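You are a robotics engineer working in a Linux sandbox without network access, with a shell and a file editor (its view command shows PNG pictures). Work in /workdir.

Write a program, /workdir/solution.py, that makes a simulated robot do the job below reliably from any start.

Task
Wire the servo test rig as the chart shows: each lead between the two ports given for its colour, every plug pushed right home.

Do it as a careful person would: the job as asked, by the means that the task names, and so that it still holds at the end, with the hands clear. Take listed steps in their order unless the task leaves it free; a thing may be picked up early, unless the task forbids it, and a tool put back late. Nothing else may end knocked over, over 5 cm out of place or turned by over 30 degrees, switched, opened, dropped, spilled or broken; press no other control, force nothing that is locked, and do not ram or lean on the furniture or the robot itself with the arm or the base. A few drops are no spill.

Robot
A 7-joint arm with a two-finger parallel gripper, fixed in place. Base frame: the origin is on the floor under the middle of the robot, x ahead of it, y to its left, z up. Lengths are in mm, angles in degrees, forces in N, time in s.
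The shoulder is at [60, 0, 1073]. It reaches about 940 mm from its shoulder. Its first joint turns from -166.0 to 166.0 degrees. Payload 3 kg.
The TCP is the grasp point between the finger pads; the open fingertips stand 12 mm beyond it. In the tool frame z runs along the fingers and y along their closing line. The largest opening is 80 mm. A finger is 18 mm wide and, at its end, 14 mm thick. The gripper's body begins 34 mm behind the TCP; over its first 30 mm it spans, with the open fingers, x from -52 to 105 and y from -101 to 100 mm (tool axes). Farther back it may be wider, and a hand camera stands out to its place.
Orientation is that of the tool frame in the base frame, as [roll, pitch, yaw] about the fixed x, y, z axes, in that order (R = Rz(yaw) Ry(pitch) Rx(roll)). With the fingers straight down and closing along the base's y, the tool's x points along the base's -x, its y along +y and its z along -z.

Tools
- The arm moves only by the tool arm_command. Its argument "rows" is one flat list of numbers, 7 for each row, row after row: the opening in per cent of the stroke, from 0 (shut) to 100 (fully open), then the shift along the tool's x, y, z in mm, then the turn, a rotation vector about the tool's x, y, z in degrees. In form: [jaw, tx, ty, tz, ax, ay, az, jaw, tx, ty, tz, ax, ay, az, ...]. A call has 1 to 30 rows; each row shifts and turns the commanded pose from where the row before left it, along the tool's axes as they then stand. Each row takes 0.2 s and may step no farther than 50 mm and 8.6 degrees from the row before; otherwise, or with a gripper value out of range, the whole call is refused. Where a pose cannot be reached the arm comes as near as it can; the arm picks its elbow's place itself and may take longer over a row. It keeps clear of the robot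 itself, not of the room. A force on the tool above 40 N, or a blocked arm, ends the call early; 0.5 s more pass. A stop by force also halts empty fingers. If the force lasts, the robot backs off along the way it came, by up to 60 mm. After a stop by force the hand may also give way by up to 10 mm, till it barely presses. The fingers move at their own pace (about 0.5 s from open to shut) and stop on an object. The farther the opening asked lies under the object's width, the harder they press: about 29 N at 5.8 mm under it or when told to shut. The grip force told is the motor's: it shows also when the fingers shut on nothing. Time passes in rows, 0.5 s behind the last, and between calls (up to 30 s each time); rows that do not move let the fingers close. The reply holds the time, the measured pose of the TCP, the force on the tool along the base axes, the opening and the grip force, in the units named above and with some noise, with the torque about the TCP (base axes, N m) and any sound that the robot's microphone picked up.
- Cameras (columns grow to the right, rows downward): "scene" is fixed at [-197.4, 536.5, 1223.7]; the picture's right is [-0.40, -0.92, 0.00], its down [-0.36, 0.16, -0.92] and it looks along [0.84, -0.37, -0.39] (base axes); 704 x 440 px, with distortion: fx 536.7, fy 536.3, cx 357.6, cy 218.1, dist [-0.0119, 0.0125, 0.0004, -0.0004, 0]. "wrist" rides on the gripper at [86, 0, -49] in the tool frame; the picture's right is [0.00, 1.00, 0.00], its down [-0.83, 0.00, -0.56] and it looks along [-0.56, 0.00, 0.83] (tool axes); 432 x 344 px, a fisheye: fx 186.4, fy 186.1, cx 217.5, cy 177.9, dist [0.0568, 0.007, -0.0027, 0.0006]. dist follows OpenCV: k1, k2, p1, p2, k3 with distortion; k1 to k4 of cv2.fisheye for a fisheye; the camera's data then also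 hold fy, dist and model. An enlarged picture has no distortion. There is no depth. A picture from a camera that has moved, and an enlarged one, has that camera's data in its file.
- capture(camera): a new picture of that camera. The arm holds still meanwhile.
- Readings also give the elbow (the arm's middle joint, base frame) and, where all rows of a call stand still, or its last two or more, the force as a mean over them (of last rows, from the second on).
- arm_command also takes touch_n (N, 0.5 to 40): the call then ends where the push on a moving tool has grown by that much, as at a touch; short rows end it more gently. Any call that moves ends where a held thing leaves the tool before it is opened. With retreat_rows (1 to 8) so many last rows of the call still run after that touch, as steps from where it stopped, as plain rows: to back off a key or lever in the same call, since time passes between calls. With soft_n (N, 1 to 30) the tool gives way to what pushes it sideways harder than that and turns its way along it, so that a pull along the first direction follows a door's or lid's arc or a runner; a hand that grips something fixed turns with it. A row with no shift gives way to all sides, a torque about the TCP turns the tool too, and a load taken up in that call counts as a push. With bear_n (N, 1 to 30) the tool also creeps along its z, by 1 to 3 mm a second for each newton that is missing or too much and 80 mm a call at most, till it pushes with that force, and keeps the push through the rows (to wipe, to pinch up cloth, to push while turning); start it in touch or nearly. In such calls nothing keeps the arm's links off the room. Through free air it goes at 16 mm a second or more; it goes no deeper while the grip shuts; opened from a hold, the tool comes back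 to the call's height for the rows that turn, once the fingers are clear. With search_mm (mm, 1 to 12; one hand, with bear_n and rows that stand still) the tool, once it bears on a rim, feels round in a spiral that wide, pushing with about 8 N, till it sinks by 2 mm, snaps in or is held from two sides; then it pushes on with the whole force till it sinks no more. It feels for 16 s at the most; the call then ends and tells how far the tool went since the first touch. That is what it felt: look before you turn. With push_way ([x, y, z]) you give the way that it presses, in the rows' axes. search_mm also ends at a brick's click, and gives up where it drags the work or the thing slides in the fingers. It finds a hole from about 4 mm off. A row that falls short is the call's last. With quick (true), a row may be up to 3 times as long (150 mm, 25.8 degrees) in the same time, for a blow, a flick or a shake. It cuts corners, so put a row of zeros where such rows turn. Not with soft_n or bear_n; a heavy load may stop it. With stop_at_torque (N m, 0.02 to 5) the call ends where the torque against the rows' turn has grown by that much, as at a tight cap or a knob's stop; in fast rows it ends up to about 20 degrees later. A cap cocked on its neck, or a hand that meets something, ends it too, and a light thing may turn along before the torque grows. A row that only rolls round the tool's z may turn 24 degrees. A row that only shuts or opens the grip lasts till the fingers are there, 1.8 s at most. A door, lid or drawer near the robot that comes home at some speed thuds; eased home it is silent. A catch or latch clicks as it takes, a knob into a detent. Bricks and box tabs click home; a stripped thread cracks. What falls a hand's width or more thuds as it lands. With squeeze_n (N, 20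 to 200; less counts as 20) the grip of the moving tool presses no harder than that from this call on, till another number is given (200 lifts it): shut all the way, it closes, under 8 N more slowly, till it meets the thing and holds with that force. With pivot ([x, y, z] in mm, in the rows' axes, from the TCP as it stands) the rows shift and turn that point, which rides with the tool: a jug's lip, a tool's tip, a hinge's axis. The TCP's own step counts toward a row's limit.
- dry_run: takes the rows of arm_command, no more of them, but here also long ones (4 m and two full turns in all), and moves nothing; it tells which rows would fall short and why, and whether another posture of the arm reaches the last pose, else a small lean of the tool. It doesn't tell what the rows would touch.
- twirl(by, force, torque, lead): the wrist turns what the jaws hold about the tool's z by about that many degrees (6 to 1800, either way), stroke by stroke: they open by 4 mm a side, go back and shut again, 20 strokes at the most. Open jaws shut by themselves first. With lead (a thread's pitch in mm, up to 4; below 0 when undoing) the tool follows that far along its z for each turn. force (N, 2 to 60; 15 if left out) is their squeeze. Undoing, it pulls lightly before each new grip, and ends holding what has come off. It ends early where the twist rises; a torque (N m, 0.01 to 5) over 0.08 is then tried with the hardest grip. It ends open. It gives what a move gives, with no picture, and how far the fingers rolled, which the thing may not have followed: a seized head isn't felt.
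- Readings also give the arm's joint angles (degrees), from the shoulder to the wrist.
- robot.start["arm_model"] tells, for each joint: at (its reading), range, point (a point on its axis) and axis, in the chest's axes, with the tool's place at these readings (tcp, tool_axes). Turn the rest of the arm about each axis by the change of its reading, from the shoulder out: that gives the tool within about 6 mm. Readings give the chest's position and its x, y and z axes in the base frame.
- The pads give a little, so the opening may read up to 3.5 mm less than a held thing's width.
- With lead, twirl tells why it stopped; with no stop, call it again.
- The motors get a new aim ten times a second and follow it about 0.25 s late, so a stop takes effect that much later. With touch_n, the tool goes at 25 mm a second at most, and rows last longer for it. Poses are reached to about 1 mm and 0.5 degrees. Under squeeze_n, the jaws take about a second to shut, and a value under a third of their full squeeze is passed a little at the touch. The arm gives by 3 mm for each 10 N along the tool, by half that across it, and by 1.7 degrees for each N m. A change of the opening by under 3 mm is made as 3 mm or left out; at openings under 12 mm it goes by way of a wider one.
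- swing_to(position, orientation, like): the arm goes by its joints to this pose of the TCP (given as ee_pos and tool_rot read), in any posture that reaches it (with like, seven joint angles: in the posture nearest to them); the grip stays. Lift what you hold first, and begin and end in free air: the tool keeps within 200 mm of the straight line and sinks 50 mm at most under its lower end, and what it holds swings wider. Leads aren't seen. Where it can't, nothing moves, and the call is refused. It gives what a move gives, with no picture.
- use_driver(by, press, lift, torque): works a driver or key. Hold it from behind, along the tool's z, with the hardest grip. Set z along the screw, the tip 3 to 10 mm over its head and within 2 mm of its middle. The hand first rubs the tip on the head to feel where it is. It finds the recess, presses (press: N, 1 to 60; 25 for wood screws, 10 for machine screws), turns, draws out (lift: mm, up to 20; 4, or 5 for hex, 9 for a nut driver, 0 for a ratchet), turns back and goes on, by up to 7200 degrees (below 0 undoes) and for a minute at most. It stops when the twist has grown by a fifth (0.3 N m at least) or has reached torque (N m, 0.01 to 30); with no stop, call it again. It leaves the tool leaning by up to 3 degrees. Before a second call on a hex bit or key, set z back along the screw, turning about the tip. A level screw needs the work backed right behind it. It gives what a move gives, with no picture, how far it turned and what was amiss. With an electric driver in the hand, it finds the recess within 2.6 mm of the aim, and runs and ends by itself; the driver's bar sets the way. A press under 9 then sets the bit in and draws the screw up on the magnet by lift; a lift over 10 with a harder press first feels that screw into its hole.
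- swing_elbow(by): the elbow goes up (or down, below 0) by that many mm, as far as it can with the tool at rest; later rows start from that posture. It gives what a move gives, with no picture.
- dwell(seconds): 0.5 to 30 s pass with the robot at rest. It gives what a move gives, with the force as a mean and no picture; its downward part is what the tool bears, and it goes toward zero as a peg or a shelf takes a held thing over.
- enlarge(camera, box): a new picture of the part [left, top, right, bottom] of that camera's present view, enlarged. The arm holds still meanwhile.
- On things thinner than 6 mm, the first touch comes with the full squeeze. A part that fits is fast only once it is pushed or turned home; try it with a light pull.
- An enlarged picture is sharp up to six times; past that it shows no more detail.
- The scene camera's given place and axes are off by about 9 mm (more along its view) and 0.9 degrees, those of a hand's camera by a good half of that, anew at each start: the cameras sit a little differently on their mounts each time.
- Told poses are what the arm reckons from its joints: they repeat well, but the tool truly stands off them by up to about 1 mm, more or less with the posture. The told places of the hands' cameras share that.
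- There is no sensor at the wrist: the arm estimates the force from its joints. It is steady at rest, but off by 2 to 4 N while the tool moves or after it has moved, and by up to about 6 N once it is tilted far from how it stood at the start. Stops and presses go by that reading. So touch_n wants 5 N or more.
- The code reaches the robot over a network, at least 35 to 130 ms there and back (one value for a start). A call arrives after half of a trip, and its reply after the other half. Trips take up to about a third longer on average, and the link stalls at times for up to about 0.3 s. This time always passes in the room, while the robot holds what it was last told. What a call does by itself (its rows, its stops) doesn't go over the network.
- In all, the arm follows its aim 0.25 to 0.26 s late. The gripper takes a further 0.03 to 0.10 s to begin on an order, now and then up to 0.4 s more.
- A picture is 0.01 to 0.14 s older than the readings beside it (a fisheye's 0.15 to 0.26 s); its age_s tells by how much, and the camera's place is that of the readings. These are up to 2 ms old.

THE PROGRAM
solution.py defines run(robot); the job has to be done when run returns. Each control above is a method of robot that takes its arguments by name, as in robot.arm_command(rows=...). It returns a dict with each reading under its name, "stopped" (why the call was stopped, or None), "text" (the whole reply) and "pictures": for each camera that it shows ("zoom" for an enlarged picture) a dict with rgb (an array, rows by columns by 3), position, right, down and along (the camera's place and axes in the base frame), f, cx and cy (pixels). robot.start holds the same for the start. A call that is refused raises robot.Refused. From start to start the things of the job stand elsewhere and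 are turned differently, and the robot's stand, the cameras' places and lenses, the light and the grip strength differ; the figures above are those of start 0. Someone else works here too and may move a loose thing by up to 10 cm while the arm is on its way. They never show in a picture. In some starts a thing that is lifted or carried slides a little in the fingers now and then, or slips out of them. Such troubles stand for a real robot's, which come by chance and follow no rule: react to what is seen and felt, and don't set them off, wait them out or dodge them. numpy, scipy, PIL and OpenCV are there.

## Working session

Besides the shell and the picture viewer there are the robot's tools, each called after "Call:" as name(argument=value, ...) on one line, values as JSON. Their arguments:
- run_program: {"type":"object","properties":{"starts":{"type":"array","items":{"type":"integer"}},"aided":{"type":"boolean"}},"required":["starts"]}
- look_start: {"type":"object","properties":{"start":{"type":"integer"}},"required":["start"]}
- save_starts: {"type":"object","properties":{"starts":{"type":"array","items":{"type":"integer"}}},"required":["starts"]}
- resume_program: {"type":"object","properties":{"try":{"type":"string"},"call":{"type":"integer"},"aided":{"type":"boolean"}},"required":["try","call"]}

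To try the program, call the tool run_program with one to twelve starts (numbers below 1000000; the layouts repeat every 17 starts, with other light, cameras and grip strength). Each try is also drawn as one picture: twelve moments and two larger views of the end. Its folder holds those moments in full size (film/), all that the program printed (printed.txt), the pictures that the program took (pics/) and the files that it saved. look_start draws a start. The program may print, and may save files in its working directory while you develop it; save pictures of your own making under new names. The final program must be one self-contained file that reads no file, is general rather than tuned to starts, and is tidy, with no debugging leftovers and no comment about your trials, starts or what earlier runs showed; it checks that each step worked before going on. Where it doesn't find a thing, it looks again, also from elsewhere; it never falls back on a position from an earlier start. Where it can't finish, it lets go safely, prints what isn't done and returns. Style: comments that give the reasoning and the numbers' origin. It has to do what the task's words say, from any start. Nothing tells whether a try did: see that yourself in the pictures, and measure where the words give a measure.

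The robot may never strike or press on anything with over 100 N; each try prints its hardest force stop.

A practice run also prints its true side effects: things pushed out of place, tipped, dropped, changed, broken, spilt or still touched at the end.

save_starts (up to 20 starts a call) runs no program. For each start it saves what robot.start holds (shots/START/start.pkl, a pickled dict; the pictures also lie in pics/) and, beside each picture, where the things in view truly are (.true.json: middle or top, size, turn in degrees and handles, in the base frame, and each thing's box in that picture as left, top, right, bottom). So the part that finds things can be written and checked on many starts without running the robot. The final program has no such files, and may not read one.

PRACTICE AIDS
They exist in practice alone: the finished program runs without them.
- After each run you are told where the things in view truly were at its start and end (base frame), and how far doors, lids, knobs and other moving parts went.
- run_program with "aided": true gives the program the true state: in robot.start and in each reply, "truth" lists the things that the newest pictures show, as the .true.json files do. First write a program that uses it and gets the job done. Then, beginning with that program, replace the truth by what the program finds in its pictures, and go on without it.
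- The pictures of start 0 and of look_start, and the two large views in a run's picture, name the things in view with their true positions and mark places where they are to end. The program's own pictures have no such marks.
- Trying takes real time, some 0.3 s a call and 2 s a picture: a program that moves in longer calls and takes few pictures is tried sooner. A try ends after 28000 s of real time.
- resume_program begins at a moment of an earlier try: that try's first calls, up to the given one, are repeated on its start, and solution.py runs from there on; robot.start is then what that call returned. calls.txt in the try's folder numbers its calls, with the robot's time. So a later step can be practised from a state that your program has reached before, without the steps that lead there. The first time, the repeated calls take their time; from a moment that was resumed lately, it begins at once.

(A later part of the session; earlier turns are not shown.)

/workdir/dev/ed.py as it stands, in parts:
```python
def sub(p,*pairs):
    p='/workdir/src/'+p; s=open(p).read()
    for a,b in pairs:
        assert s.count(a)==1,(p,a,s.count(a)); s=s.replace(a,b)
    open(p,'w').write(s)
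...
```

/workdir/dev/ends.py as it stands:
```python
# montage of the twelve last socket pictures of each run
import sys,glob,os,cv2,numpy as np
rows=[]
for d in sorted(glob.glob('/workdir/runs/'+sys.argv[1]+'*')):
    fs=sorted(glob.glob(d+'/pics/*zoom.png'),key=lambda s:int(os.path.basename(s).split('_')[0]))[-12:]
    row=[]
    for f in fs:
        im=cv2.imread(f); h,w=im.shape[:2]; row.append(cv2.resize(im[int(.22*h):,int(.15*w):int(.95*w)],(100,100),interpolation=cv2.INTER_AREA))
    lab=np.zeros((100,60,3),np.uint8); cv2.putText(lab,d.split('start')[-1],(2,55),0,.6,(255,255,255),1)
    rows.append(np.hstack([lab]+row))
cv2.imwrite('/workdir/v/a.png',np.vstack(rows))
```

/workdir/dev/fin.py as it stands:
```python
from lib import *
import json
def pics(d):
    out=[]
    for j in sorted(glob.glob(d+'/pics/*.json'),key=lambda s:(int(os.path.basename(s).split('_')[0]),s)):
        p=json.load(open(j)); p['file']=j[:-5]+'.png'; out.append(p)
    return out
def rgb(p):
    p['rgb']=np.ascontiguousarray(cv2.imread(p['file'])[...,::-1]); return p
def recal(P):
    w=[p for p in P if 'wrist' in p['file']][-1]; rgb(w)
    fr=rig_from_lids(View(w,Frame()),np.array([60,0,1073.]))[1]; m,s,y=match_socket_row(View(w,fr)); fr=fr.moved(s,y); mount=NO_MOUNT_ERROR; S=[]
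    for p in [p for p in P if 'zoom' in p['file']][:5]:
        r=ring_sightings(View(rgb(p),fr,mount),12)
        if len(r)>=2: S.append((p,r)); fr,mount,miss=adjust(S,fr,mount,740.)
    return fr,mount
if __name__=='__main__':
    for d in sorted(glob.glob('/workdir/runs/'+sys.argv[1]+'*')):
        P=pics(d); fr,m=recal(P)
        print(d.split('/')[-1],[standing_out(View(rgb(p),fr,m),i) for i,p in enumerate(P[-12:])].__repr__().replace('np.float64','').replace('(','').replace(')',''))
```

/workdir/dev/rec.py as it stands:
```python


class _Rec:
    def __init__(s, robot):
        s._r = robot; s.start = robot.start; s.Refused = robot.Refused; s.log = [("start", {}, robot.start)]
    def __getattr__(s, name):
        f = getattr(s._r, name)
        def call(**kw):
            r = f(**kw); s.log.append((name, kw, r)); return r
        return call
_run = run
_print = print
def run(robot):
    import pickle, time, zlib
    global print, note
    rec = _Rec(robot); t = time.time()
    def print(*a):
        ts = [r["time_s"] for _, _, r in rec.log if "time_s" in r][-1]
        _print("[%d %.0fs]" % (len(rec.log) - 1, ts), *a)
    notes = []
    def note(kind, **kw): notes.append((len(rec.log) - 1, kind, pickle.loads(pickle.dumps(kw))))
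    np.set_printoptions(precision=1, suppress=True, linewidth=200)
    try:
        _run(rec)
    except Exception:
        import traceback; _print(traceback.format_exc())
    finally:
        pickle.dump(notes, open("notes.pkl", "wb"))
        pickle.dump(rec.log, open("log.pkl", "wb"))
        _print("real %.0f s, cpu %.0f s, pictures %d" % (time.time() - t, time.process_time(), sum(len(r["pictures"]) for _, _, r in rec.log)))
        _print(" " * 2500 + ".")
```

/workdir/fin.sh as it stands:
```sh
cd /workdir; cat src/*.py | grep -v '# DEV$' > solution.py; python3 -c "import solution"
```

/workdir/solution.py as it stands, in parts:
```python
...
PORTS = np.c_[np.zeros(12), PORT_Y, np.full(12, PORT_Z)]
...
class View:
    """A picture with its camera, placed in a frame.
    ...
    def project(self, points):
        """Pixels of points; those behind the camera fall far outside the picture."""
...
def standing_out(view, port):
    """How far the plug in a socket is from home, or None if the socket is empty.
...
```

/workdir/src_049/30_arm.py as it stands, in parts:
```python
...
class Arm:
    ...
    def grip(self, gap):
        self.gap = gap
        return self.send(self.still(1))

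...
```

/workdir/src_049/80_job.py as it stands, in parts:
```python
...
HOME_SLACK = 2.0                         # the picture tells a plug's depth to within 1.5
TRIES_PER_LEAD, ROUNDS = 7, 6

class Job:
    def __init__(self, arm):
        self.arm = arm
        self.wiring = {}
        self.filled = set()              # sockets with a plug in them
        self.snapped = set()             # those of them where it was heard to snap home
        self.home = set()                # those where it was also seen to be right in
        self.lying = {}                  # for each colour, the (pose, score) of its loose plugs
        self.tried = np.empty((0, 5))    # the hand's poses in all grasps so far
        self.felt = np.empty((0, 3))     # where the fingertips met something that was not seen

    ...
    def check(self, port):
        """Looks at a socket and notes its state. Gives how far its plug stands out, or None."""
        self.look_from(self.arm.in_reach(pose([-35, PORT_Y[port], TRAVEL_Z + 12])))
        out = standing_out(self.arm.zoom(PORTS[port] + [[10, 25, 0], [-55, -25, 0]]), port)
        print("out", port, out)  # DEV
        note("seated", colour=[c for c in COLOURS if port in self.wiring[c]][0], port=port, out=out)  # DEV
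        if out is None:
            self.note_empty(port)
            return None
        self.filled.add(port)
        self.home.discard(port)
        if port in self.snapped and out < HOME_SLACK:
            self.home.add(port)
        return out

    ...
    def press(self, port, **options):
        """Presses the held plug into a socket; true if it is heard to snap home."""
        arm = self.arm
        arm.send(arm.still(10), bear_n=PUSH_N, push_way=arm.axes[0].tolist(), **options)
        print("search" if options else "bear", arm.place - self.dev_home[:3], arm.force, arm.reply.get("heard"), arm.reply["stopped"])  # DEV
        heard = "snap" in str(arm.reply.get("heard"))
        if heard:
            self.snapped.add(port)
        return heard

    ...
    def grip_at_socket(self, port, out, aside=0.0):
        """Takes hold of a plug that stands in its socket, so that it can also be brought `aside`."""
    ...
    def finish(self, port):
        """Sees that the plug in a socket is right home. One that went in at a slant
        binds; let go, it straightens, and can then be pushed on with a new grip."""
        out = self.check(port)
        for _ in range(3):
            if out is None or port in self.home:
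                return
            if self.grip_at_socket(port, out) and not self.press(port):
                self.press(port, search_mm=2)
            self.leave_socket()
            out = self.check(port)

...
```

```bash
cd /workdir/dev && python3 - <<'E'
from ed import *
sub('80_job.py',
('''TRIES_PER_LEAD, ROUNDS''','''CREEP = 0.6                              # two pictures of the same plug mostly agree to within 0.5
TRIES_PER_LEAD, ROUNDS'''),
('''        self.lying = {} ''','''        self.pressed_to = {}             # how far each plug seemed to stand out just after its last press
        self.lying = {} '''),
('''        heard = "snap" in''','''        self.pressed_to.pop(port, None)
        heard = "snap" in'''),
('''        """Sees that the plug in a socket is right home. One that went in at a slant
        binds; let go, it straightens, and can then be pushed on with a new grip."""''',
'''        """Sees that the plug in a socket is right home, and else pushes it on with a new grip. One
        that went in at a slant binds till it is let go, and a tug on a cable can draw one back a little."""'''),
('''            if out is None or port in self.home:
                return
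            if self.grip_at_socket(port, out) and not self.press(port):''',
'''            if out is None or (port in self.home and out < self.pressed_to.setdefault(port, out) + CREEP):
                return
            if self.grip_at_socket(port, out) and not self.press(port) and port not in self.home:'''))
E
cd ..; grep -n "out 3" runs/048_start51066/printed.txt | head -2; python3 dev/resume.py '
def truth(tag):
    r=arm.robot.capture(camera="wrist")
    print("TRUTH",tag,[(t["centre"],arm.frame.inward(t["centre"]).round(2)) for t in r["truth"] if "white test plug" in t["name"] and t["centre"][2]>770])
job.snapped.add(3); job.finish(3); truth("first")
for pull in (2.5,3.5):
    job.grip_at_socket(3,0.5); f=arm.force
    arm.go(arm.hand-[pull,0,0,0,0],speed=3,settle=3); print("PULL",pull,arm.force-f)
    job.leave_socket(); job.check(3); truth("pulled")
    job.finish(3); truth("after"); print(job.home,job.pressed_to)
' 048_start51066
```

```text
17:[37 78s] layout 3 [-180. -150.] [-292. -120.]
21:[48 124s] out 3 1.25
```

Call:
resume_program(try="048_start51066", call=47, aided=true)

```text
start 51066: the program ran to its end; ended at 180 s after 36 calls; force stops 0; side effects: none; picture: runs/050_start51066/film.png
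truly, at the start (base frame, mm): green test lead middle [239.0, 517.0, 742.0]; green test plug middle [330.0, 614.0, 746.0], turned -53.0 degrees; green test plug middle [358.0, 578.0, 746.0], turned -53.0 degrees; red test lead middle [367.0, 356.0, 744.0]; red test plug middle [357.0, 486.0, 746.0], turned -6.0 degrees; red test plug middle [403.0, 481.0, 746.0], turned -6.0 degrees; yellow test lead middle [392.0, 325.0, 744.0]; yellow test plug middle [470.0, 435.0, 746.0], turned -43.0 degrees; yellow test plug middle [501.0, 401.0, 746.0], turned -45.0 degrees; black test lead middle [480.0, 282.0, 742.0]; black test plug middle [560.0, 385.0, 746.0], turned -48.0 degrees; black test plug middle [591.0, 351.0, 746.0], turned -48.0 degrees; white test lead middle [505.0, 219.0, 742.0]; white test plug middle [602.0, 310.0, 746.0], turned -57.0 degrees; white test plug middle [628.0, 271.0, 746.0], turned -57.0 degrees; blue test lead middle [594.0, 72.0, 742.0]
truly, at the end (base frame, mm): green test lead middle [239.0, 517.0, 742.0]; green test plug middle [330.0, 614.0, 746.0], turned -53.0 degrees; green test plug middle [358.0, 578.0, 746.0], turned -53.0 degrees; red test lead middle [387.0, 384.0, 744.0]; red test plug middle [363.0, 521.0, 746.0], turned 8.0 degrees; red test plug middle [407.0, 500.0, 746.0], turned 8.0 degrees; yellow test lead middle [414.0, 349.0, 745.0]; yellow test plug middle [505.0, 452.0, 746.0], turned -44.0 degrees; yellow test plug middle [521.0, 415.0, 746.0], turned -43.0 degrees; black test lead middle [480.0, 282.0, 742.0]; black test plug middle [560.0, 385.0, 746.0], turned -48.0 degrees; black test plug middle [591.0, 351.0, 746.0], turned -48.0 degrees; white test lead middle [410.0, 341.0, 753.0]; white test plug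 middle [491.0, 514.0, 783.0], turned -44.0 degrees; white test plug middle [532.0, 209.0, 746.0], turned -110.0 degrees; blue test lead middle [594.0, 72.0, 742.0]
                                                                                                                                                                                                                                                                                                                                                                                                                                                                                                                                                                                                                                                                                                                                                                                                                                                                                                                                                                                                                                                                                                                                                                                                                                                                                                                                                                                                                                                                                                                                                                                                                                                                                                                                                                                                                                                                                                                                                                                                                                                                                                                                                                                                                                                                                                                           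                                                                                                                                                                                                                                                                       .
```

```bash
cd /workdir && sh fin.sh && cut -c1-170 runs/050_start51066/printed.txt | head -30
```

```text
[0 0s] resumed 048_start51066 47 set()
[2 125s] out 3 1.25
[3 125s] TRUTH first [([491.0, 513.0, 783.0], array([-12.8, 102.7,  43.5]))]
[6 130s] regrip 11.1
[7 132s] PULL 2.5 [ 6.5 -0.1  0.2]
[11 136s] out 3 1.75
[12 136s] TRUTH pulled [([491.0, 513.0, 783.0], array([-12.8, 102.7,  43.5]))]
[14 138s] out 3 1.75
[15 138s] TRUTH after [([491.0, 513.0, 783.0], array([-12.8, 102.7,  43.5]))]
[15 138s] {3} {3: np.float64(1.25)}
[18 143s] regrip 11.1
[19 145s] PULL 3.5 [ 7.2 -0.1 -0.5]
[23 149s] out 3 2.75
[24 149s] TRUTH pulled [([490.0, 512.0, 783.0], array([-14.2, 102.7,  43.5]))]
[26 151s] out 3 3.0
[29 156s] regrip 11.1
[30 158s] bear [-0.9 -0.3 -0.2] [-26.7  -1.    9. ] None None
[31 175s] search [-1.  -0.6 -0.2] [-8.6 -0.3  0.2] None None
[35 179s] out 3 1.0
[36 179s] TRUTH after [([491.0, 514.0, 783.0], array([-12. , 103.4,  43.5]))]
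[36 179s] {3} {3: np.float64(1.0)}
real 50 s, cpu 1 s, pictures 12
                                                                                                                                                                          
```

```bash
cd /workdir/dev && python3 - <<'E'
from ed import *
sub('80_job.py',
('''CREEP = 0.6 ''','''HOME_READING = 0.75                      # about what a picture gives for a plug that is right home
CREEP = 0.6 '''),
('''            if out is None or (port in self.home and out < self.pressed_to.setdefault(port, out) + CREEP):
                return
''','''            if out is None:
                return
            if port in self.home and out < min(self.pressed_to.setdefault(port, out), HOME_READING) + CREEP:
                return
'''))
E
cd ..; sh fin.sh && awk 'length>120' solution.py; grep -n "DEV\|note(\|dev_" solution.py; cp solution.py final_051.py; diff final_049.py solution.py; python3 -c "print(70006%17)"
```

```text
1124a1125,1126
> HOME_READING = 0.75                      # about what a picture gives for a plug that is right home
> CREEP = 0.6                              # two pictures of the same plug mostly agree to within 0.5
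1134a1137
>         self.pressed_to = {}             # how far each plug seemed to stand out just after its last press
1390a1394
>         self.pressed_to.pop(port, None)
1435,1436c1439,1440
<         """Sees that the plug in a socket is right home. One that went in at a slant
<         binds; let go, it straightens, and can then be pushed on with a new grip."""
---
>         """Sees that the plug in a socket is right home, and else pushes it on with a new grip. One
>         that went in at a slant binds till it is let go, and a tug on a cable can draw one back a little."""
1439c1443
<             if out is None or port in self.home:
---
>             if out is None:
1441c1445,1447
<             if self.grip_at_socket(port, out) and not self.press(port):
---
>             if port in self.home and out < min(self.pressed_to.setdefault(port, out), HOME_READING) + CREEP:
>                 return
>             if self.grip_at_socket(port, out) and not self.press(port) and port not in self.home:
0
```

Call:
run_program(starts=[70016,70017,70018,70019,70022,70010,70027,70021,70009,70007])

```text
start 70016: the program ran to its end; ended at 1006 s after 427 calls; force stops 0; side effects: none; picture: runs/051_start70016/film.png
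truly, at the start (base frame, mm): green test lead middle [415.0, -234.0, 742.0]; green test plug middle [491.0, -344.0, 746.0], turned -155.0 degrees; green test plug middle [449.0, -363.0, 746.0], turned -155.0 degrees; red test lead middle [198.0, -299.0, 742.0]; red test plug middle [315.0, -356.0, 746.0], turned -126.0 degrees; red test plug middle [288.0, -393.0, 746.0], turned -126.0 degrees; yellow test lead middle [247.0, -399.0, 742.0]; yellow test plug middle [378.0, -418.0, 746.0], turned -134.0 degrees; yellow test plug middle [346.0, -451.0, 746.0], turned -134.0 degrees; black test lead middle [93.0, -437.0, 742.0]; black test plug middle [196.0, -517.0, 746.0], turned -138.0 degrees; black test plug middle [162.0, -548.0, 746.0], turned -138.0 degrees; white test lead middle [59.0, -550.0, 742.0]; white test plug middle [171.0, -621.0, 746.0], turned -132.0 degrees; white test plug middle [140.0, -655.0, 746.0], turned -132.0 degrees; blue test lead middle [-39.0, -587.0, 742.0]
truly, at the end (base frame, mm): green test lead middle [90.0, -594.0, 759.0]; green test plug middle [212.0, -652.0, 783.0], turned -141.0 degrees; green test plug middle [159.0, -704.0, 783.0], turned -135.0 degrees; red test lead middle [340.0, -348.0, 758.0]; red test plug middle [462.0, -401.0, 783.0], turned -135.0 degrees; red test plug middle [399.0, -464.0, 783.0], turned -135.0 degrees; yellow test lead middle [94.0, -617.0, 760.0]; yellow test plug middle [260.0, -604.0, 783.0], turned -135.0 degrees; yellow test plug middle [109.0, -755.0, 783.0], turned -135.0 degrees; black test lead middle [318.0, -397.0, 764.0]; black test plug middle [489.0, -374.0, 783.0], turned -135.0 degrees; black test plug middle [298.0, -565.0, 783.0], turned -135.0 degrees; white test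 lead middle [259.0, -425.0, 756.0]; white test plug middle [372.0, -491.0, 783.0], turned -135.0 degrees; white test plug middle [322.0, -541.0, 783.0], turned -135.0 degrees; blue test lead middle [97.0, -593.0, 761.0]
All six leads are wired, and every plug is seen to be home.

start 70017: the program ran to its end; ended at 1002 s after 415 calls; force stops 0; side effects: none; picture: runs/051_start70017/film.png
truly, at the start (base frame, mm): green test lead middle [303.0, -210.0, 742.0]; green test plug middle [395.0, -305.0, 746.0], turned -146.0 degrees; green test plug middle [359.0, -330.0, 746.0], turned -144.0 degrees; red test lead middle [208.0, -297.0, 742.0]; red test plug middle [330.0, -330.0, 746.0], turned -124.0 degrees; red test plug middle [302.0, -400.0, 746.0], turned -127.0 degrees; yellow test lead middle [266.0, -375.0, 743.0]; yellow test plug middle [368.0, -458.0, 746.0], turned -140.0 degrees; yellow test plug middle [337.0, -489.0, 746.0], turned -140.0 degrees; black test lead middle [78.0, -536.0, 742.0]; black test plug middle [199.0, -585.0, 746.0], turned -122.0 degrees; black test plug middle [174.0, -624.0, 746.0], turned -122.0 degrees; white test lead middle [-24.0, -544.0, 742.0]; white test plug middle [75.0, -632.0, 746.0], turned -141.0 degrees; white test plug middle [39.0, -661.0, 746.0], turned -141.0 degrees; blue test lead middle [-17.0, -688.0, 742.0]
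truly, at the end (base frame, mm): green test lead middle [65.0, -617.0, 761.0]; green test plug middle [176.0, -687.0, 783.0], turned -135.0 degrees; green test plug middle [124.0, -739.0, 783.0], turned -135.0 degrees; red test lead middle [304.0, -383.0, 761.0]; red test plug middle [427.0, -437.0, 783.0], turned -135.0 degrees; red test plug middle [364.0, -500.0, 783.0], turned -135.0 degrees; yellow test lead middle [64.0, -634.0, 759.0]; yellow test plug middle [224.0, -639.0, 783.0], turned -135.0 degrees; yellow test plug middle [73.0, -790.0, 783.0], turned -135.0 degrees; black test lead middle [286.0, -429.0, 763.0]; black test plug middle [453.0, -410.0, 783.0], turned -135.0 degrees; black test plug middle [262.0, -600.0, 783.0], turned -136.0 degrees; white test lead middle [221.0, -460.0, 761.0]; white test plug middle [337.0, -526.0, 783.0], turned -135.0 degrees; white test plug middle [286.0, -577.0, 783.0], turned -135.0 degrees; blue test lead middle [65.0, -627.0, 758.0]
All six leads are wired, and every plug is seen to be home.

start 70018: the program ran to its end; ended at 1015 s after 416 calls; force stops 1, the hardest at 40 N; side effects: none; picture: runs/051_start70018/film.png
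truly, at the start (base frame, mm): green test lead middle [339.0, 423.0, 742.0]; green test plug middle [435.0, 515.0, 746.0], turned -56.0 degrees; green test plug middle [461.0, 476.0, 746.0], turned -56.0 degrees; red test lead middle [503.0, 293.0, 742.0]; red test plug middle [565.0, 407.0, 746.0], turned -39.0 degrees; red test plug middle [601.0, 379.0, 746.0], turned -39.0 degrees; yellow test lead middle [503.0, 192.0, 742.0]; yellow test plug middle [589.0, 294.0, 746.0], turned -50.0 degrees; yellow test plug middle [618.0, 258.0, 746.0], turned -50.0 degrees; black test lead middle [605.0, 112.0, 743.0]; black test plug middle [680.0, 224.0, 746.0], turned -43.0 degrees; black test plug middle [707.0, 185.0, 746.0], turned -41.0 degrees; white test lead middle [610.0, 47.0, 743.0]; white test plug middle [718.0, 116.0, 746.0], turned -68.0 degrees; white test plug middle [743.0, 81.0, 746.0], turned -66.0 degrees; blue test lead middle [714.0, 38.0, 742.0]
truly, at the end (base frame, mm): green test lead middle [734.0, 90.0, 761.0]; green test plug middle [793.0, 212.0, 783.0], turned -45.0 degrees; green test plug middle [845.0, 159.0, 783.0], turned -45.0 degrees; red test lead middle [491.0, 340.0, 756.0]; red test plug middle [543.0, 462.0, 783.0], turned -45.0 degrees; red test plug middle [606.0, 399.0, 783.0], turned -45.0 degrees; yellow test lead middle [735.0, 111.0, 761.0]; yellow test plug middle [745.0, 260.0, 783.0], turned -45.0 degrees; yellow test plug middle [896.0, 108.0, 783.0], turned -43.0 degrees; black test lead middle [539.0, 318.0, 763.0]; black test plug middle [516.0, 489.0, 783.0], turned -45.0 degrees; black test plug middle [707.0, 298.0, 783.0], turned -45.0 degrees; white test lead middle [571.0, 257.0, 755.0]; white test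 plug middle [633.0, 372.0, 783.0], turned -45.0 degrees; white test plug middle [683.0, 322.0, 783.0], turned -45.0 degrees; blue test lead middle [740.0, 94.0, 757.0]
All six leads are wired, and every plug is seen to be home.

start 70019: the program ran to its end; ended at 1050 s after 430 calls; force stops 0; side effects: none; picture: runs/051_start70019/film.png
truly, at the start (base frame, mm): green test lead middle [330.0, 161.0, 742.0]; green test plug middle [456.0, 117.0, 746.0], turned -119.0 degrees; green test plug middle [434.0, 77.0, 746.0], turned -119.0 degrees; red test lead middle [409.0, 33.0, 744.0]; red test plug middle [536.0, 72.0, 746.0], turned -79.0 degrees; red test plug middle [533.0, 46.0, 746.0], turned -76.0 degrees; yellow test lead middle [452.0, -7.0, 742.0]; yellow test plug middle [584.0, 1.0, 746.0], turned -97.0 degrees; yellow test plug middle [580.0, -43.0, 746.0], turned -94.0 degrees; black test lead middle [380.0, -241.0, 743.0]; black test plug middle [502.0, -185.0, 746.0], turned -73.0 degrees; black test plug middle [506.0, -229.0, 746.0], turned -74.0 degrees; white test lead middle [432.0, -301.0, 744.0]; white test plug middle [563.0, -286.0, 746.0], turned -91.0 degrees; white test plug middle [564.0, -332.0, 746.0], turned -93.0 degrees; blue test lead middle [331.0, -437.0, 742.0]
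truly, at the end (base frame, mm): green test lead middle [488.0, -307.0, 763.0]; green test plug middle [611.0, -261.0, 783.0], turned -104.0 degrees; green test plug middle [610.0, -335.0, 783.0], turned -90.0 degrees; red test lead middle [489.0, 35.0, 759.0]; red test plug middle [610.0, 4.0, 783.0], turned 90.0 degrees; red test plug middle [610.0, 93.0, 783.0], turned 90.0 degrees; yellow test lead middle [493.0, -293.0, 760.0]; yellow test plug middle [610.0, -193.0, 783.0], turned -90.0 degrees; yellow test plug middle [611.0, -407.0, 783.0], turned -90.0 degrees; black test lead middle [505.0, -1.0, 763.0]; black test plug middle [610.0, 131.0, 783.0], turned -90.0 degrees; black test plug middle [611.0, -139.0, 783.0], turned -90.0 degrees; white test lead middle [485.0, -76.0, 756.0]; white test plug middle [611.0, -34.0, 783.0], turned -90.0 degrees; white test plug middle [610.0, -105.0, 783.0], turned -90.0 degrees; blue test lead middle [488.0, -297.0, 765.0]
564 s: a red plug is laid down for a better grip.
All six leads are wired, and every plug is seen to be home.

start 70022: the program ran to its end; ended at 1035 s after 447 calls; force stops 0; side effects: none; picture: runs/051_start70022/film.png
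truly, at the start (base frame, mm): green test lead middle [221.0, 365.0, 742.0]; green test plug middle [295.0, 475.0, 746.0], turned -44.0 degrees; green test plug middle [328.0, 443.0, 746.0], turned -44.0 degrees; red test lead middle [336.0, 192.0, 741.0]; red test plug middle [412.0, 297.0, 746.0], turned -47.0 degrees; red test plug middle [444.0, 265.0, 746.0], turned -47.0 degrees; yellow test lead middle [353.0, 445.0, 743.0]; yellow test plug middle [465.0, 516.0, 746.0], turned -72.0 degrees; yellow test plug middle [480.0, 472.0, 746.0], turned -72.0 degrees; black test lead middle [454.0, 276.0, 742.0]; black test plug middle [536.0, 377.0, 746.0], turned -49.0 degrees; black test plug middle [566.0, 342.0, 746.0], turned -49.0 degrees; white test lead middle [521.0, 234.0, 742.0]; white test plug middle [628.0, 312.0, 746.0], turned -64.0 degrees; white test plug middle [648.0, 271.0, 746.0], turned -64.0 degrees; blue test lead middle [544.0, 51.0, 742.0]
truly, at the end (base frame, mm): green test lead middle [630.0, 194.0, 761.0]; green test plug middle [687.0, 318.0, 783.0], turned -45.0 degrees; green test plug middle [739.0, 265.0, 783.0], turned -45.0 degrees; red test lead middle [382.0, 447.0, 758.0]; red test plug middle [437.0, 568.0, 783.0], turned -45.0 degrees; red test plug middle [500.0, 505.0, 783.0], turned -45.0 degrees; yellow test lead middle [635.0, 204.0, 759.0]; yellow test plug middle [639.0, 366.0, 783.0], turned -45.0 degrees; yellow test plug middle [790.0, 215.0, 783.0], turned -45.0 degrees; black test lead middle [432.0, 423.0, 765.0]; black test plug middle [410.0, 595.0, 783.0], turned -45.0 degrees; black test plug middle [601.0, 404.0, 783.0], turned -45.0 degrees; white test lead middle [461.0, 362.0, 758.0]; white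 test plug middle [526.0, 478.0, 783.0], turned -45.0 degrees; white test plug middle [576.0, 428.0, 783.0], turned -45.0 degrees; blue test lead middle [629.0, 204.0, 758.0]
708 s: a red plug is laid down for a better grip.
All six leads are wired, and every plug is seen to be home.

start 70010: the program ran to its end; ended at 927 s after 373 calls; force stops 0; side effects: none; picture: runs/051_start70010/film.png
truly, at the start (base frame, mm): green test lead middle [355.0, 391.0, 742.0]; green test plug middle [466.0, 465.0, 746.0], turned -66.0 degrees; green test plug middle [484.0, 422.0, 746.0], turned -67.0 degrees; red test lead middle [478.0, 279.0, 743.0]; red test plug middle [532.0, 403.0, 746.0], turned -33.0 degrees; red test plug middle [561.0, 369.0, 746.0], turned -27.0 degrees; yellow test lead middle [460.0, 215.0, 743.0]; yellow test plug middle [571.0, 281.0, 746.0], turned -70.0 degrees; yellow test plug middle [582.0, 267.0, 746.0], turned -58.0 degrees; black test lead middle [569.0, 221.0, 742.0]; black test plug middle [676.0, 299.0, 746.0], turned -71.0 degrees; black test plug middle [691.0, 255.0, 746.0], turned -71.0 degrees; white test lead middle [646.0, 45.0, 742.0]; white test plug middle [729.0, 153.0, 746.0], turned -40.0 degrees; white test plug middle [751.0, 119.0, 746.0], turned -48.0 degrees; blue test lead middle [710.0, 23.0, 744.0]
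truly, at the end (base frame, mm): green test lead middle [727.0, 97.0, 757.0]; green test plug middle [793.0, 212.0, 783.0], turned -45.0 degrees; green test plug middle [845.0, 159.0, 783.0], turned -45.0 degrees; red test lead middle [500.0, 334.0, 760.0]; red test plug middle [543.0, 462.0, 783.0], turned -45.0 degrees; red test plug middle [606.0, 399.0, 783.0], turned -45.0 degrees; yellow test lead middle [732.0, 116.0, 761.0]; yellow test plug middle [745.0, 260.0, 783.0], turned -45.0 degrees; yellow test plug middle [896.0, 108.0, 783.0], turned -150.0 degrees; black test lead middle [540.0, 317.0, 763.0]; black test plug middle [516.0, 489.0, 783.0], turned -45.0 degrees; black test plug middle [707.0, 298.0, 783.0], turned -45.0 degrees; white test lead middle [568.0, 256.0, 759.0]; white test plug middle [633.0, 372.0, 783.0], turned -45.0 degrees; white test plug middle [683.0, 322.0, 783.0], turned -45.0 degrees; blue test lead middle [737.0, 96.0, 759.0]
All six leads are wired, and every plug is seen to be home.

start 70027: the program ran to its end; ended at 1081 s after 442 calls; force stops 0; side effects: none; picture: runs/051_start70027/film.png
truly, at the start (base frame, mm): green test lead middle [355.0, 391.0, 742.0]; green test plug middle [466.0, 465.0, 746.0], turned -66.0 degrees; green test plug middle [484.0, 422.0, 746.0], turned -67.0 degrees; red test lead middle [478.0, 279.0, 743.0]; red test plug middle [532.0, 403.0, 746.0], turned -33.0 degrees; red test plug middle [561.0, 369.0, 746.0], turned -27.0 degrees; yellow test lead middle [460.0, 215.0, 743.0]; yellow test plug middle [571.0, 281.0, 746.0], turned -70.0 degrees; yellow test plug middle [582.0, 267.0, 746.0], turned -58.0 degrees; black test lead middle [569.0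, 221.0, 742.0]; black test plug middle [676.0, 299.0, 746.0], turned -71.0 degrees; black test plug middle [691.0, 255.0, 746.0], turned -71.0 degrees; white test lead middle [646.0, 45.0, 742.0]; white test plug middle [729.0, 153.0, 746.0], turned -40.0 degrees; white test plug middle [751.0, 119.0, 746.0], turned -48.0 degrees; blue test lead middle [710.0, 23.0, 744.0]
truly, at the end (base frame, mm): green test lead middle [730.0, 95.0, 757.0]; green test plug middle [793.0, 212.0, 783.0], turned -45.0 degrees; green test plug middle [845.0, 159.0, 783.0], turned -45.0 degrees; red test lead middle [483.0, 345.0, 763.0]; red test plug middle [543.0, 462.0, 783.0], turned -45.0 degrees; red test plug middle [606.0, 399.0, 783.0], turned -45.0 degrees; yellow test lead middle [731.0, 111.0, 762.0]; yellow test plug middle [745.0, 260.0, 783.0], turned -45.0 degrees; yellow test plug middle [896.0, 108.0, 783.0], turned -45.0 degrees; black test lead middle [534.0, 321.0, 762.0]; black test plug middle [516.0, 488.0, 783.0], turned -44.0 degrees; black test plug middle [706.0, 298.0, 783.0], turned -46.0 degrees; white test lead middle [564.0, 259.0, 761.0]; white test plug middle [632.0, 372.0, 783.0], turned -45.0 degrees; white test plug middle [683.0, 322.0, 783.0], turned -45.0 degrees; blue test lead middle [732.0, 101.0, 760.0]
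844 s: a yellow plug is laid down for a better grip.
All six leads are wired, and every plug is seen to be home.

start 70021: the program ran to its end; ended at 995 s after 407 calls; force stops 0; side effects: none; picture: runs/051_start70021/film.png
truly, at the start (base frame, mm): green test lead middle [239.0, 517.0, 742.0]; green test plug middle [330.0, 614.0, 746.0], turned -53.0 degrees; green test plug middle [358.0, 578.0, 746.0], turned -53.0 degrees; red test lead middle [367.0, 356.0, 744.0]; red test plug middle [357.0, 486.0, 746.0], turned -6.0 degrees; red test plug middle [403.0, 481.0, 746.0], turned -6.0 degrees; yellow test lead middle [392.0, 325.0, 744.0]; yellow test plug middle [470.0, 435.0, 746.0], turned -43.0 degrees; yellow test plug middle [501.0, 401.0, 746.0], turned -45.0 degrees; black test lead middle [480.0, 282.0, 742.0]; black test plug middle [560.0, 385.0, 746.0], turned -48.0 degrees; black test plug middle [591.0, 351.0, 746.0], turned -48.0 degrees; white test lead middle [505.0, 219.0, 742.0]; white test plug middle [602.0, 310.0, 746.0], turned -57.0 degrees; white test plug middle [628.0, 271.0, 746.0], turned -57.0 degrees; blue test lead middle [594.0, 72.0, 742.0]
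truly, at the end (base frame, mm): green test lead middle [584.0, 240.0, 759.0]; green test plug middle [652.0, 353.0, 783.0], turned -45.0 degrees; green test plug middle [704.0, 301.0, 783.0], turned -45.0 degrees; red test lead middle [347.0, 482.0, 765.0]; red test plug middle [401.0, 603.0, 783.0], turned -45.0 degrees; red test plug middle [464.0, 541.0, 783.0], turned -45.0 degrees; yellow test lead middle [596.0, 251.0, 759.0]; yellow test plug middle [755.0, 250.0, 783.0], turned -45.0 degrees; yellow test plug middle [603.0, 401.0, 783.0], turned 135.0 degrees; black test lead middle [398.0, 460.0, 759.0]; black test plug middle [374.0, 630.0, 783.0], turned -45.0 degrees; black test plug middle [565.0, 439.0, 783.0], turned -45.0 degrees; white test lead middle [424.0, 399.0, 759.0]; white test plug middle [491.0, 514.0, 783.0], turned -45.0 degrees; white test plug middle [541.0, 463.0, 783.0], turned -45.0 degrees; blue test lead middle [593.0, 238.0, 763.0]
571 s: a yellow plug was not lifted.
All six leads are wired, and every plug is seen to be home.

start 70009: the program ran to its end; ended at 1216 s after 488 calls; force stops 0; side effects: none; picture: runs/051_start70009/film.png
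truly, at the start (base frame, mm): green test lead middle [409.0, 2.0, 745.0]; green test plug middle [506.0, 86.0, 746.0], turned -63.0 degrees; green test plug middle [539.0, 48.0, 746.0], turned -63.0 degrees; red test lead middle [410.0, -30.0, 744.0]; red test plug middle [550.0, -13.0, 746.0], turned -90.0 degrees; red test plug middle [525.0, -58.0, 746.0], turned -82.0 degrees; yellow test lead middle [452.0, -97.0, 742.0]; yellow test plug middle [585.0, -96.0, 746.0], turned -100.0 degrees; yellow test plug middle [577.0, -142.0, 746.0], turned -100.0 degrees; black test lead middle [436.0, -216.0, 742.0]; black test plug middle [566.0, -213.0, 746.0], turned -98.0 degrees; black test plug middle [559.0, -258.0, 746.0], turned -99.0 degrees; white test lead middle [432.0, -315.0, 743.0]; white test plug middle [563.0, -326.0, 746.0], turned -108.0 degrees; white test plug middle [549.0, -370.0, 746.0], turned -108.0 degrees; blue test lead middle [341.0, -381.0, 742.0]
truly, at the end (base frame, mm): green test lead middle [497.0, -347.0, 762.0]; green test plug middle [611.0, -311.0, 783.0], turned -96.0 degrees; green test plug middle [611.0, -385.0, 783.0], turned -90.0 degrees; red test lead middle [487.0, -6.0, 756.0]; red test plug middle [610.0, 43.0, 783.0], turned -90.0 degrees; red test plug middle [611.0, -46.0, 783.0], turned -90.0 degrees; yellow test lead middle [495.0, -350.0, 758.0]; yellow test plug middle [611.0, -243.0, 783.0], turned -90.0 degrees; yellow test plug middle [611.0, -457.0, 783.0], turned -90.0 degrees; black test lead middle [513.0, -62.0, 764.0]; black test plug middle [610.0, 81.0, 783.0], turned -90.0 degrees; black test plug middle [611.0, -189.0, 783.0], turned -90.0 degrees; white test lead middle [485.0, -127.0,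 759.0]; white test plug middle [611.0, -84.0, 783.0], turned -90.0 degrees; white test plug middle [610.0, -155.0, 783.0], turned -90.0 degrees; blue test lead middle [490.0, -346.0, 757.0]
898 s: a green plug was not lifted.
1009 s: a green plug is laid down for a better grip.
All six leads are wired, and every plug is seen to be home.

start 70007: the program ran to its end; ended at 1026 s after 430 calls; force stops 0; side effects: none; picture: runs/051_start70007/film.png
truly, at the start (base frame, mm): green test lead middle [349.0, 349.0, 743.0]; green test plug middle [409.0, 469.0, 746.0], turned -36.0 degrees; green test plug middle [445.0, 440.0, 746.0], turned -38.0 degrees; red test lead middle [393.0, 301.0, 743.0]; red test plug middle [483.0, 386.0, 746.0], turned -58.0 degrees; red test plug middle [512.0, 363.0, 746.0], turned -55.0 degrees; yellow test lead middle [421.0, 226.0, 742.0]; yellow test plug middle [523.0, 312.0, 746.0], turned -60.0 degrees; yellow test plug middle [546.0, 273.0, 746.0], turned -60.0 degrees; black test lead middle [513.0, 135.0, 742.0]; black test plug middle [592.0, 239.0, 746.0], turned -47.0 degrees; black test plug middle [623.0, 205.0, 746.0], turned -47.0 degrees; white test lead middle [673.0, 50.0, 742.0]; white test plug middle [720.0, 174.0, 746.0], turned -31.0 degrees; white test plug middle [760.0, 151.0, 746.0], turned -31.0 degrees; blue test lead middle [738.0, -76.0, 742.0]
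truly, at the end (base frame, mm): green test lead middle [664.0, 90.0, 758.0]; green test plug middle [722.0, 212.0, 783.0], turned -45.0 degrees; green test plug middle [775.0, 159.0, 783.0], turned -45.0 degrees; red test lead middle [419.0, 352.0, 760.0]; red test plug middle [472.0, 462.0, 783.0], turned 135.0 degrees; red test plug middle [535.0, 399.0, 783.0], turned 135.0 degrees; yellow test lead middle [667.0, 101.0, 757.0]; yellow test plug middle [674.0, 260.0, 783.0], turned -45.0 degrees; yellow test plug middle [825.0, 108.0, 783.0], turned -45.0 degrees; black test lead middle [465.0, 320.0, 764.0]; black test plug middle [445.0, 489.0, 783.0], turned -45.0 degrees; black test plug middle [636.0, 298.0, 783.0], turned -45.0 degrees; white test lead middle [491.0, 264.0, 756.0]; white test plug middle [562.0, 372.0, 783.0], turned -45.0 degrees; white test plug middle [612.0, 322.0, 783.0], turned -45.0 degrees; blue test lead middle [665.0, 95.0, 762.0]
538 s: a red plug is laid down for a better grip.
All six leads are wired, and every plug is seen to be home.
```

```bash
cd /workdir && python3 dev/ends.py 051 && cd dev && cat > fin2.py <<'E'
from fin import *
for d in sorted(glob.glob('/workdir/runs/'+sys.argv[1]+'*')):
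    P=pics(d); fr,m=recal(P); seen={}; want=11; row=[]
    for p in P[::-1][:24]:
        if 'zoom' not in p['file']: continue
        v=View(rgb(p),fr,m); size=np.array(v.rgb.shape[1::-1])
        port=int(np.linalg.norm(v.project(PORTS+[-22,0,0])-size/2,axis=1).argmin())
        if port not in seen: row.append(cv2.resize(v.rgb[::-1,::-1,::-1][:int(.8*size[1]),int(.1*size[0]):int(.9*size[0])],(110,110),interpolation=cv2.INTER_AREA))
        seen.setdefault(port,[]).insert(0,standing_out(v,port))
        if port==0: break
    print(d.split('/')[-1],' '.join('>'.join('-' if o is None else '%.3g'%o for o in seen[k]) for k in sorted(seen)),len(seen))
    lab=np.zeros((110,66,3),np.uint8); cv2.putText(lab,d.split('start')[-1],(2,55),0,.6,(255,255,255),1)
    rows=globals().get('rows',[])+[np.hstack([lab]+row[::-1])]
cv2.imwrite('/workdir/v/a.png',np.vstack(rows))
E
python3 fin2.py 051; grep -n -i "stop\|force" ../runs/051_start70018/calls.txt | head; cmp ../solution.py ../final_051.py && echo same
```

```text
051_start70007 0.5 0.5 0.5 0.75 0.75 1 0.5 0.75 0.75 0.5 1 0.75 12
051_start70009 0.75 0.75 0.5 0.5 0.75 0.5 0.75 0.5 0.25 0.5 0.75 0.75 12
051_start70010 0.5 0.75 0.5 0.75 0.75 0.5 0.5 0.5 0.75 0.75 0.25 -0.5 12
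051_start70016 0.75 0.75 0.5 1 0.75 -0.25 0.5 0.75 0 0.5 0.75 0.75 12
051_start70017 0.5 0.5 0.75 1 1 1 0.75 0.25 1 0.5 0.75 0.5 12
051_start70018 0.75 0.5 0.5 0.75 0.5 0 0.25 0.5 0.5 0.5 0.5 0.5 12
051_start70019 0.25 0.75 0.75 0.75 1 0 0.75 0.75 0.75 0.75 1 0.75 12
051_start70021 0.25 0.25 0.5 0.75 0.75 0.25 0.5 0.5 0.25 0.25 0.5 0.75 12
051_start70022 0 0.75 0.5 1 1.25 0.75 0.5 0.75 0.5 0.75 0.75 0.5 12
051_start70027 0.75 0.5 0.5 1 0.75 1 0.75 1 0.75 0.5 0.5 0 12
same
```

View /workdir/v/a.png

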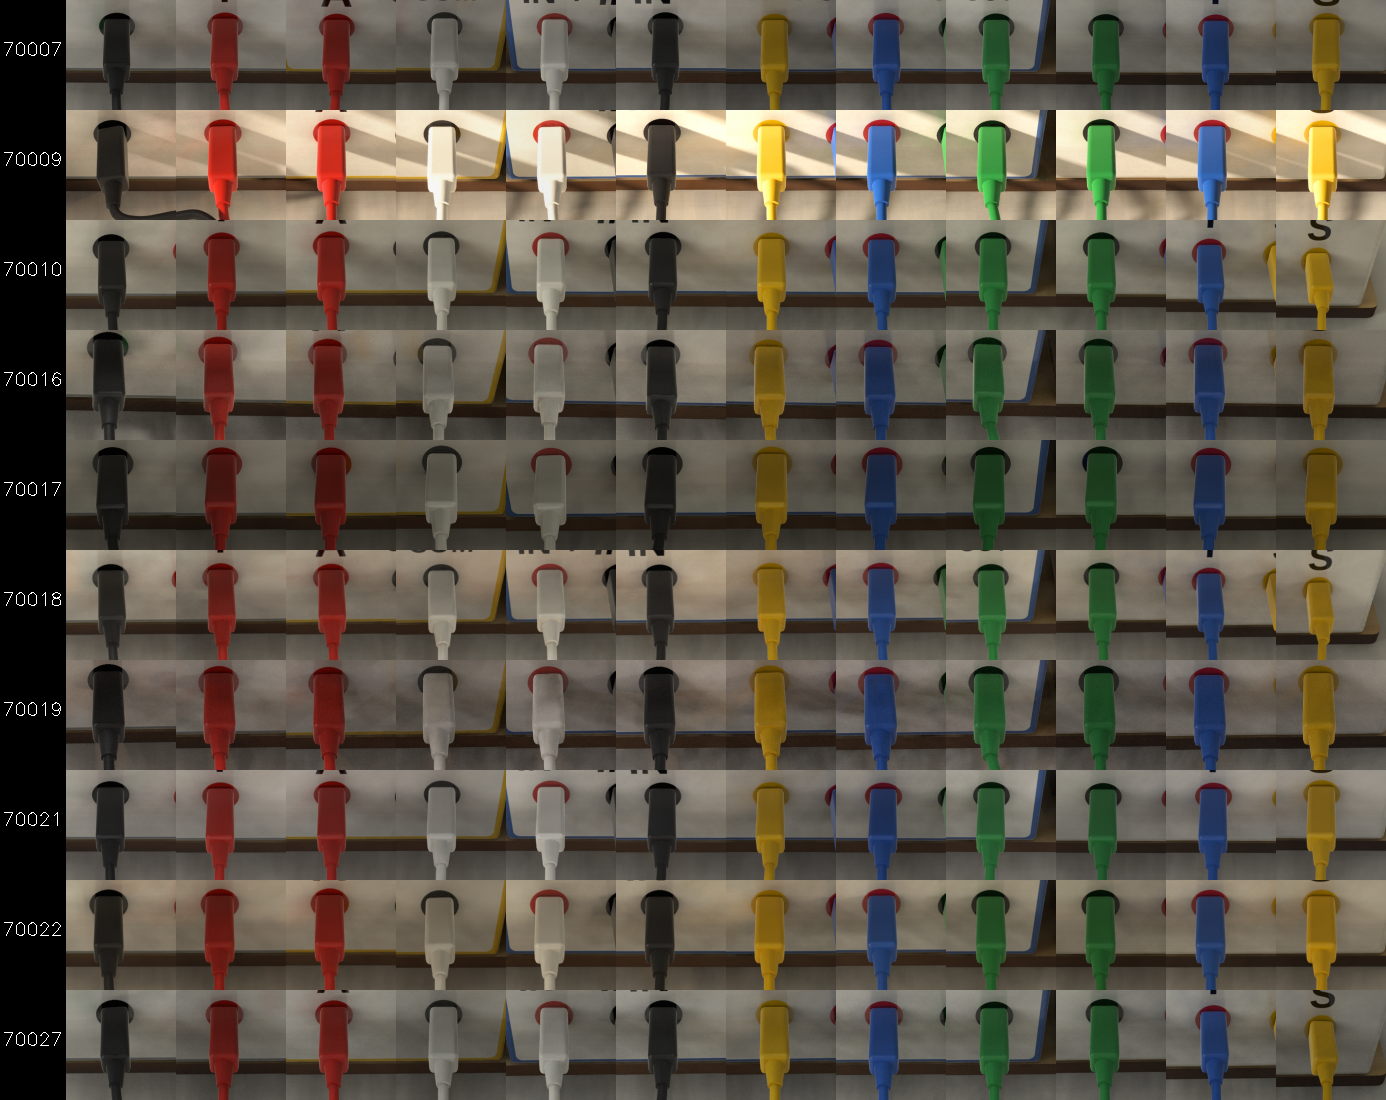

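```bash
cd /workdir && python3 dev/resume.py '
job.snapped.add(3); job.finish(3)
for pull in (2.4,2.7,2.9):
    job.grip_at_socket(3,0.5)
    arm.go(arm.hand-[pull,0,0,0,0],speed=3,settle=3); print("PULL",pull)
    job.leave_socket(); job.finish(3); print(job.home,job.pressed_to)
' 048_start51066
```

```text
(no output)
```

Call:
resume_program(try="048_start51066", call=47)

```text
start 51066: the program ran to its end; ended at 183 s after 42 calls; force stops 0; side effects: none; picture: runs/052_start51066/film.png
truly, at the start (base frame, mm): green test lead middle [239.0, 517.0, 742.0]; green test plug middle [330.0, 614.0, 746.0], turned -53.0 degrees; green test plug middle [358.0, 578.0, 746.0], turned -53.0 degrees; red test lead middle [367.0, 356.0, 744.0]; red test plug middle [357.0, 486.0, 746.0], turned -6.0 degrees; red test plug middle [403.0, 481.0, 746.0], turned -6.0 degrees; yellow test lead middle [392.0, 325.0, 744.0]; yellow test plug middle [470.0, 435.0, 746.0], turned -43.0 degrees; yellow test plug middle [501.0, 401.0, 746.0], turned -45.0 degrees; black test lead middle [480.0, 282.0, 742.0]; black test plug middle [560.0, 385.0, 746.0], turned -48.0 degrees; black test plug middle [591.0, 351.0, 746.0], turned -48.0 degrees; white test lead middle [505.0, 219.0, 742.0]; white test plug middle [602.0, 310.0, 746.0], turned -57.0 degrees; white test plug middle [628.0, 271.0, 746.0], turned -57.0 degrees; blue test lead middle [594.0, 72.0, 742.0]
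truly, at the end (base frame, mm): green test lead middle [239.0, 517.0, 742.0]; green test plug middle [330.0, 614.0, 746.0], turned -53.0 degrees; green test plug middle [358.0, 578.0, 746.0], turned -53.0 degrees; red test lead middle [387.0, 384.0, 744.0]; red test plug middle [363.0, 520.0, 746.0], turned 8.0 degrees; red test plug middle [407.0, 500.0, 746.0], turned 8.0 degrees; yellow test lead middle [414.0, 349.0, 745.0]; yellow test plug middle [505.0, 452.0, 746.0], turned -44.0 degrees; yellow test plug middle [521.0, 414.0, 746.0], turned -43.0 degrees; black test lead middle [480.0, 282.0, 742.0]; black test plug middle [560.0, 385.0, 746.0], turned -48.0 degrees; black test plug middle [591.0, 351.0, 746.0], turned -48.0 degrees; white test lead middle [410.0, 341.0, 753.0]; white test plug middle [491.0, 514.0, 783.0], turned -45.0 degrees; white test plug middle [532.0, 209.0, 746.0], turned -110.0 degrees; blue test lead middle [594.0, 72.0, 742.0]
                                                                                                                                                                                                                                                                                                                                                                                                                                                                                                                                                                                                                                                                                                                                                                                                                                                                                                                                                                                                                                                                                                                                                                                                                                                                                                                                                                                                                                                                         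                                                                                                                                                                                                                                                                                                                                                                                                                                                                                                                                                                                                                                                                                                                                                                                                                                                                                                                                                                                                                                                                                                                         .
```

```bash
cd /workdir && sh fin.sh && cmp solution.py final_051.py && echo restored; cut -c1-120 runs/052_start51066/printed.txt | head -26; grep -n -i "open(\|pickle\|truth\|DEV\|imread\|\btrial\|start [0-9]" solution.py; grep -n "print(" solution.py; grep -n "^import\|^from" solution.py
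```

```text
restored
[0 0s] resumed 048_start51066 47 set()
[2 125s] out 3 1.0
[5 130s] regrip 11.1
[6 132s] PULL 2.4
[10 136s] out 3 1.75
[13 141s] regrip 11.1
[14 143s] bear [-0.3 -0.5 -0.3] [-27.5  -2.8   8.6] None None
[18 148s] out 3 0.75
[18 148s] {3} {3: np.float64(0.75)}
[21 153s] regrip 11.1
[22 155s] PULL 2.7
[26 159s] out 3 1.25
[26 159s] {3} {3: np.float64(0.75)}
[29 164s] regrip 11.1
[30 166s] PULL 2.9
[34 170s] out 3 1.75
[37 176s] regrip 11.1
[38 178s] bear [-0.7 -0.3  0.5] [-27.8  -3.5  10.9] None None
[42 183s] out 3 0.5
[42 183s] {3} {3: np.float64(0.5)}
real 71 s, cpu 1 s, pictures 7
                                                                                                                        
1153:        print(f"{self.arm.reply['time_s']:.0f} s: a {colour} plug {what}.")
1572:            print(f"Not done: the {colour} lead ({ends or 'sockets unknown'}).")
1574:            print("All six leads are wired, and every plug is seen to be home.")
1583:            print("Stopped:", reason)
20:import itertools
22:import cv2
23:import numpy as np
24:from scipy import ndimage
25:from scipy.optimize import least_squares, linear_sum_assignment
26:from scipy.spatial.transform import Rotation
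```

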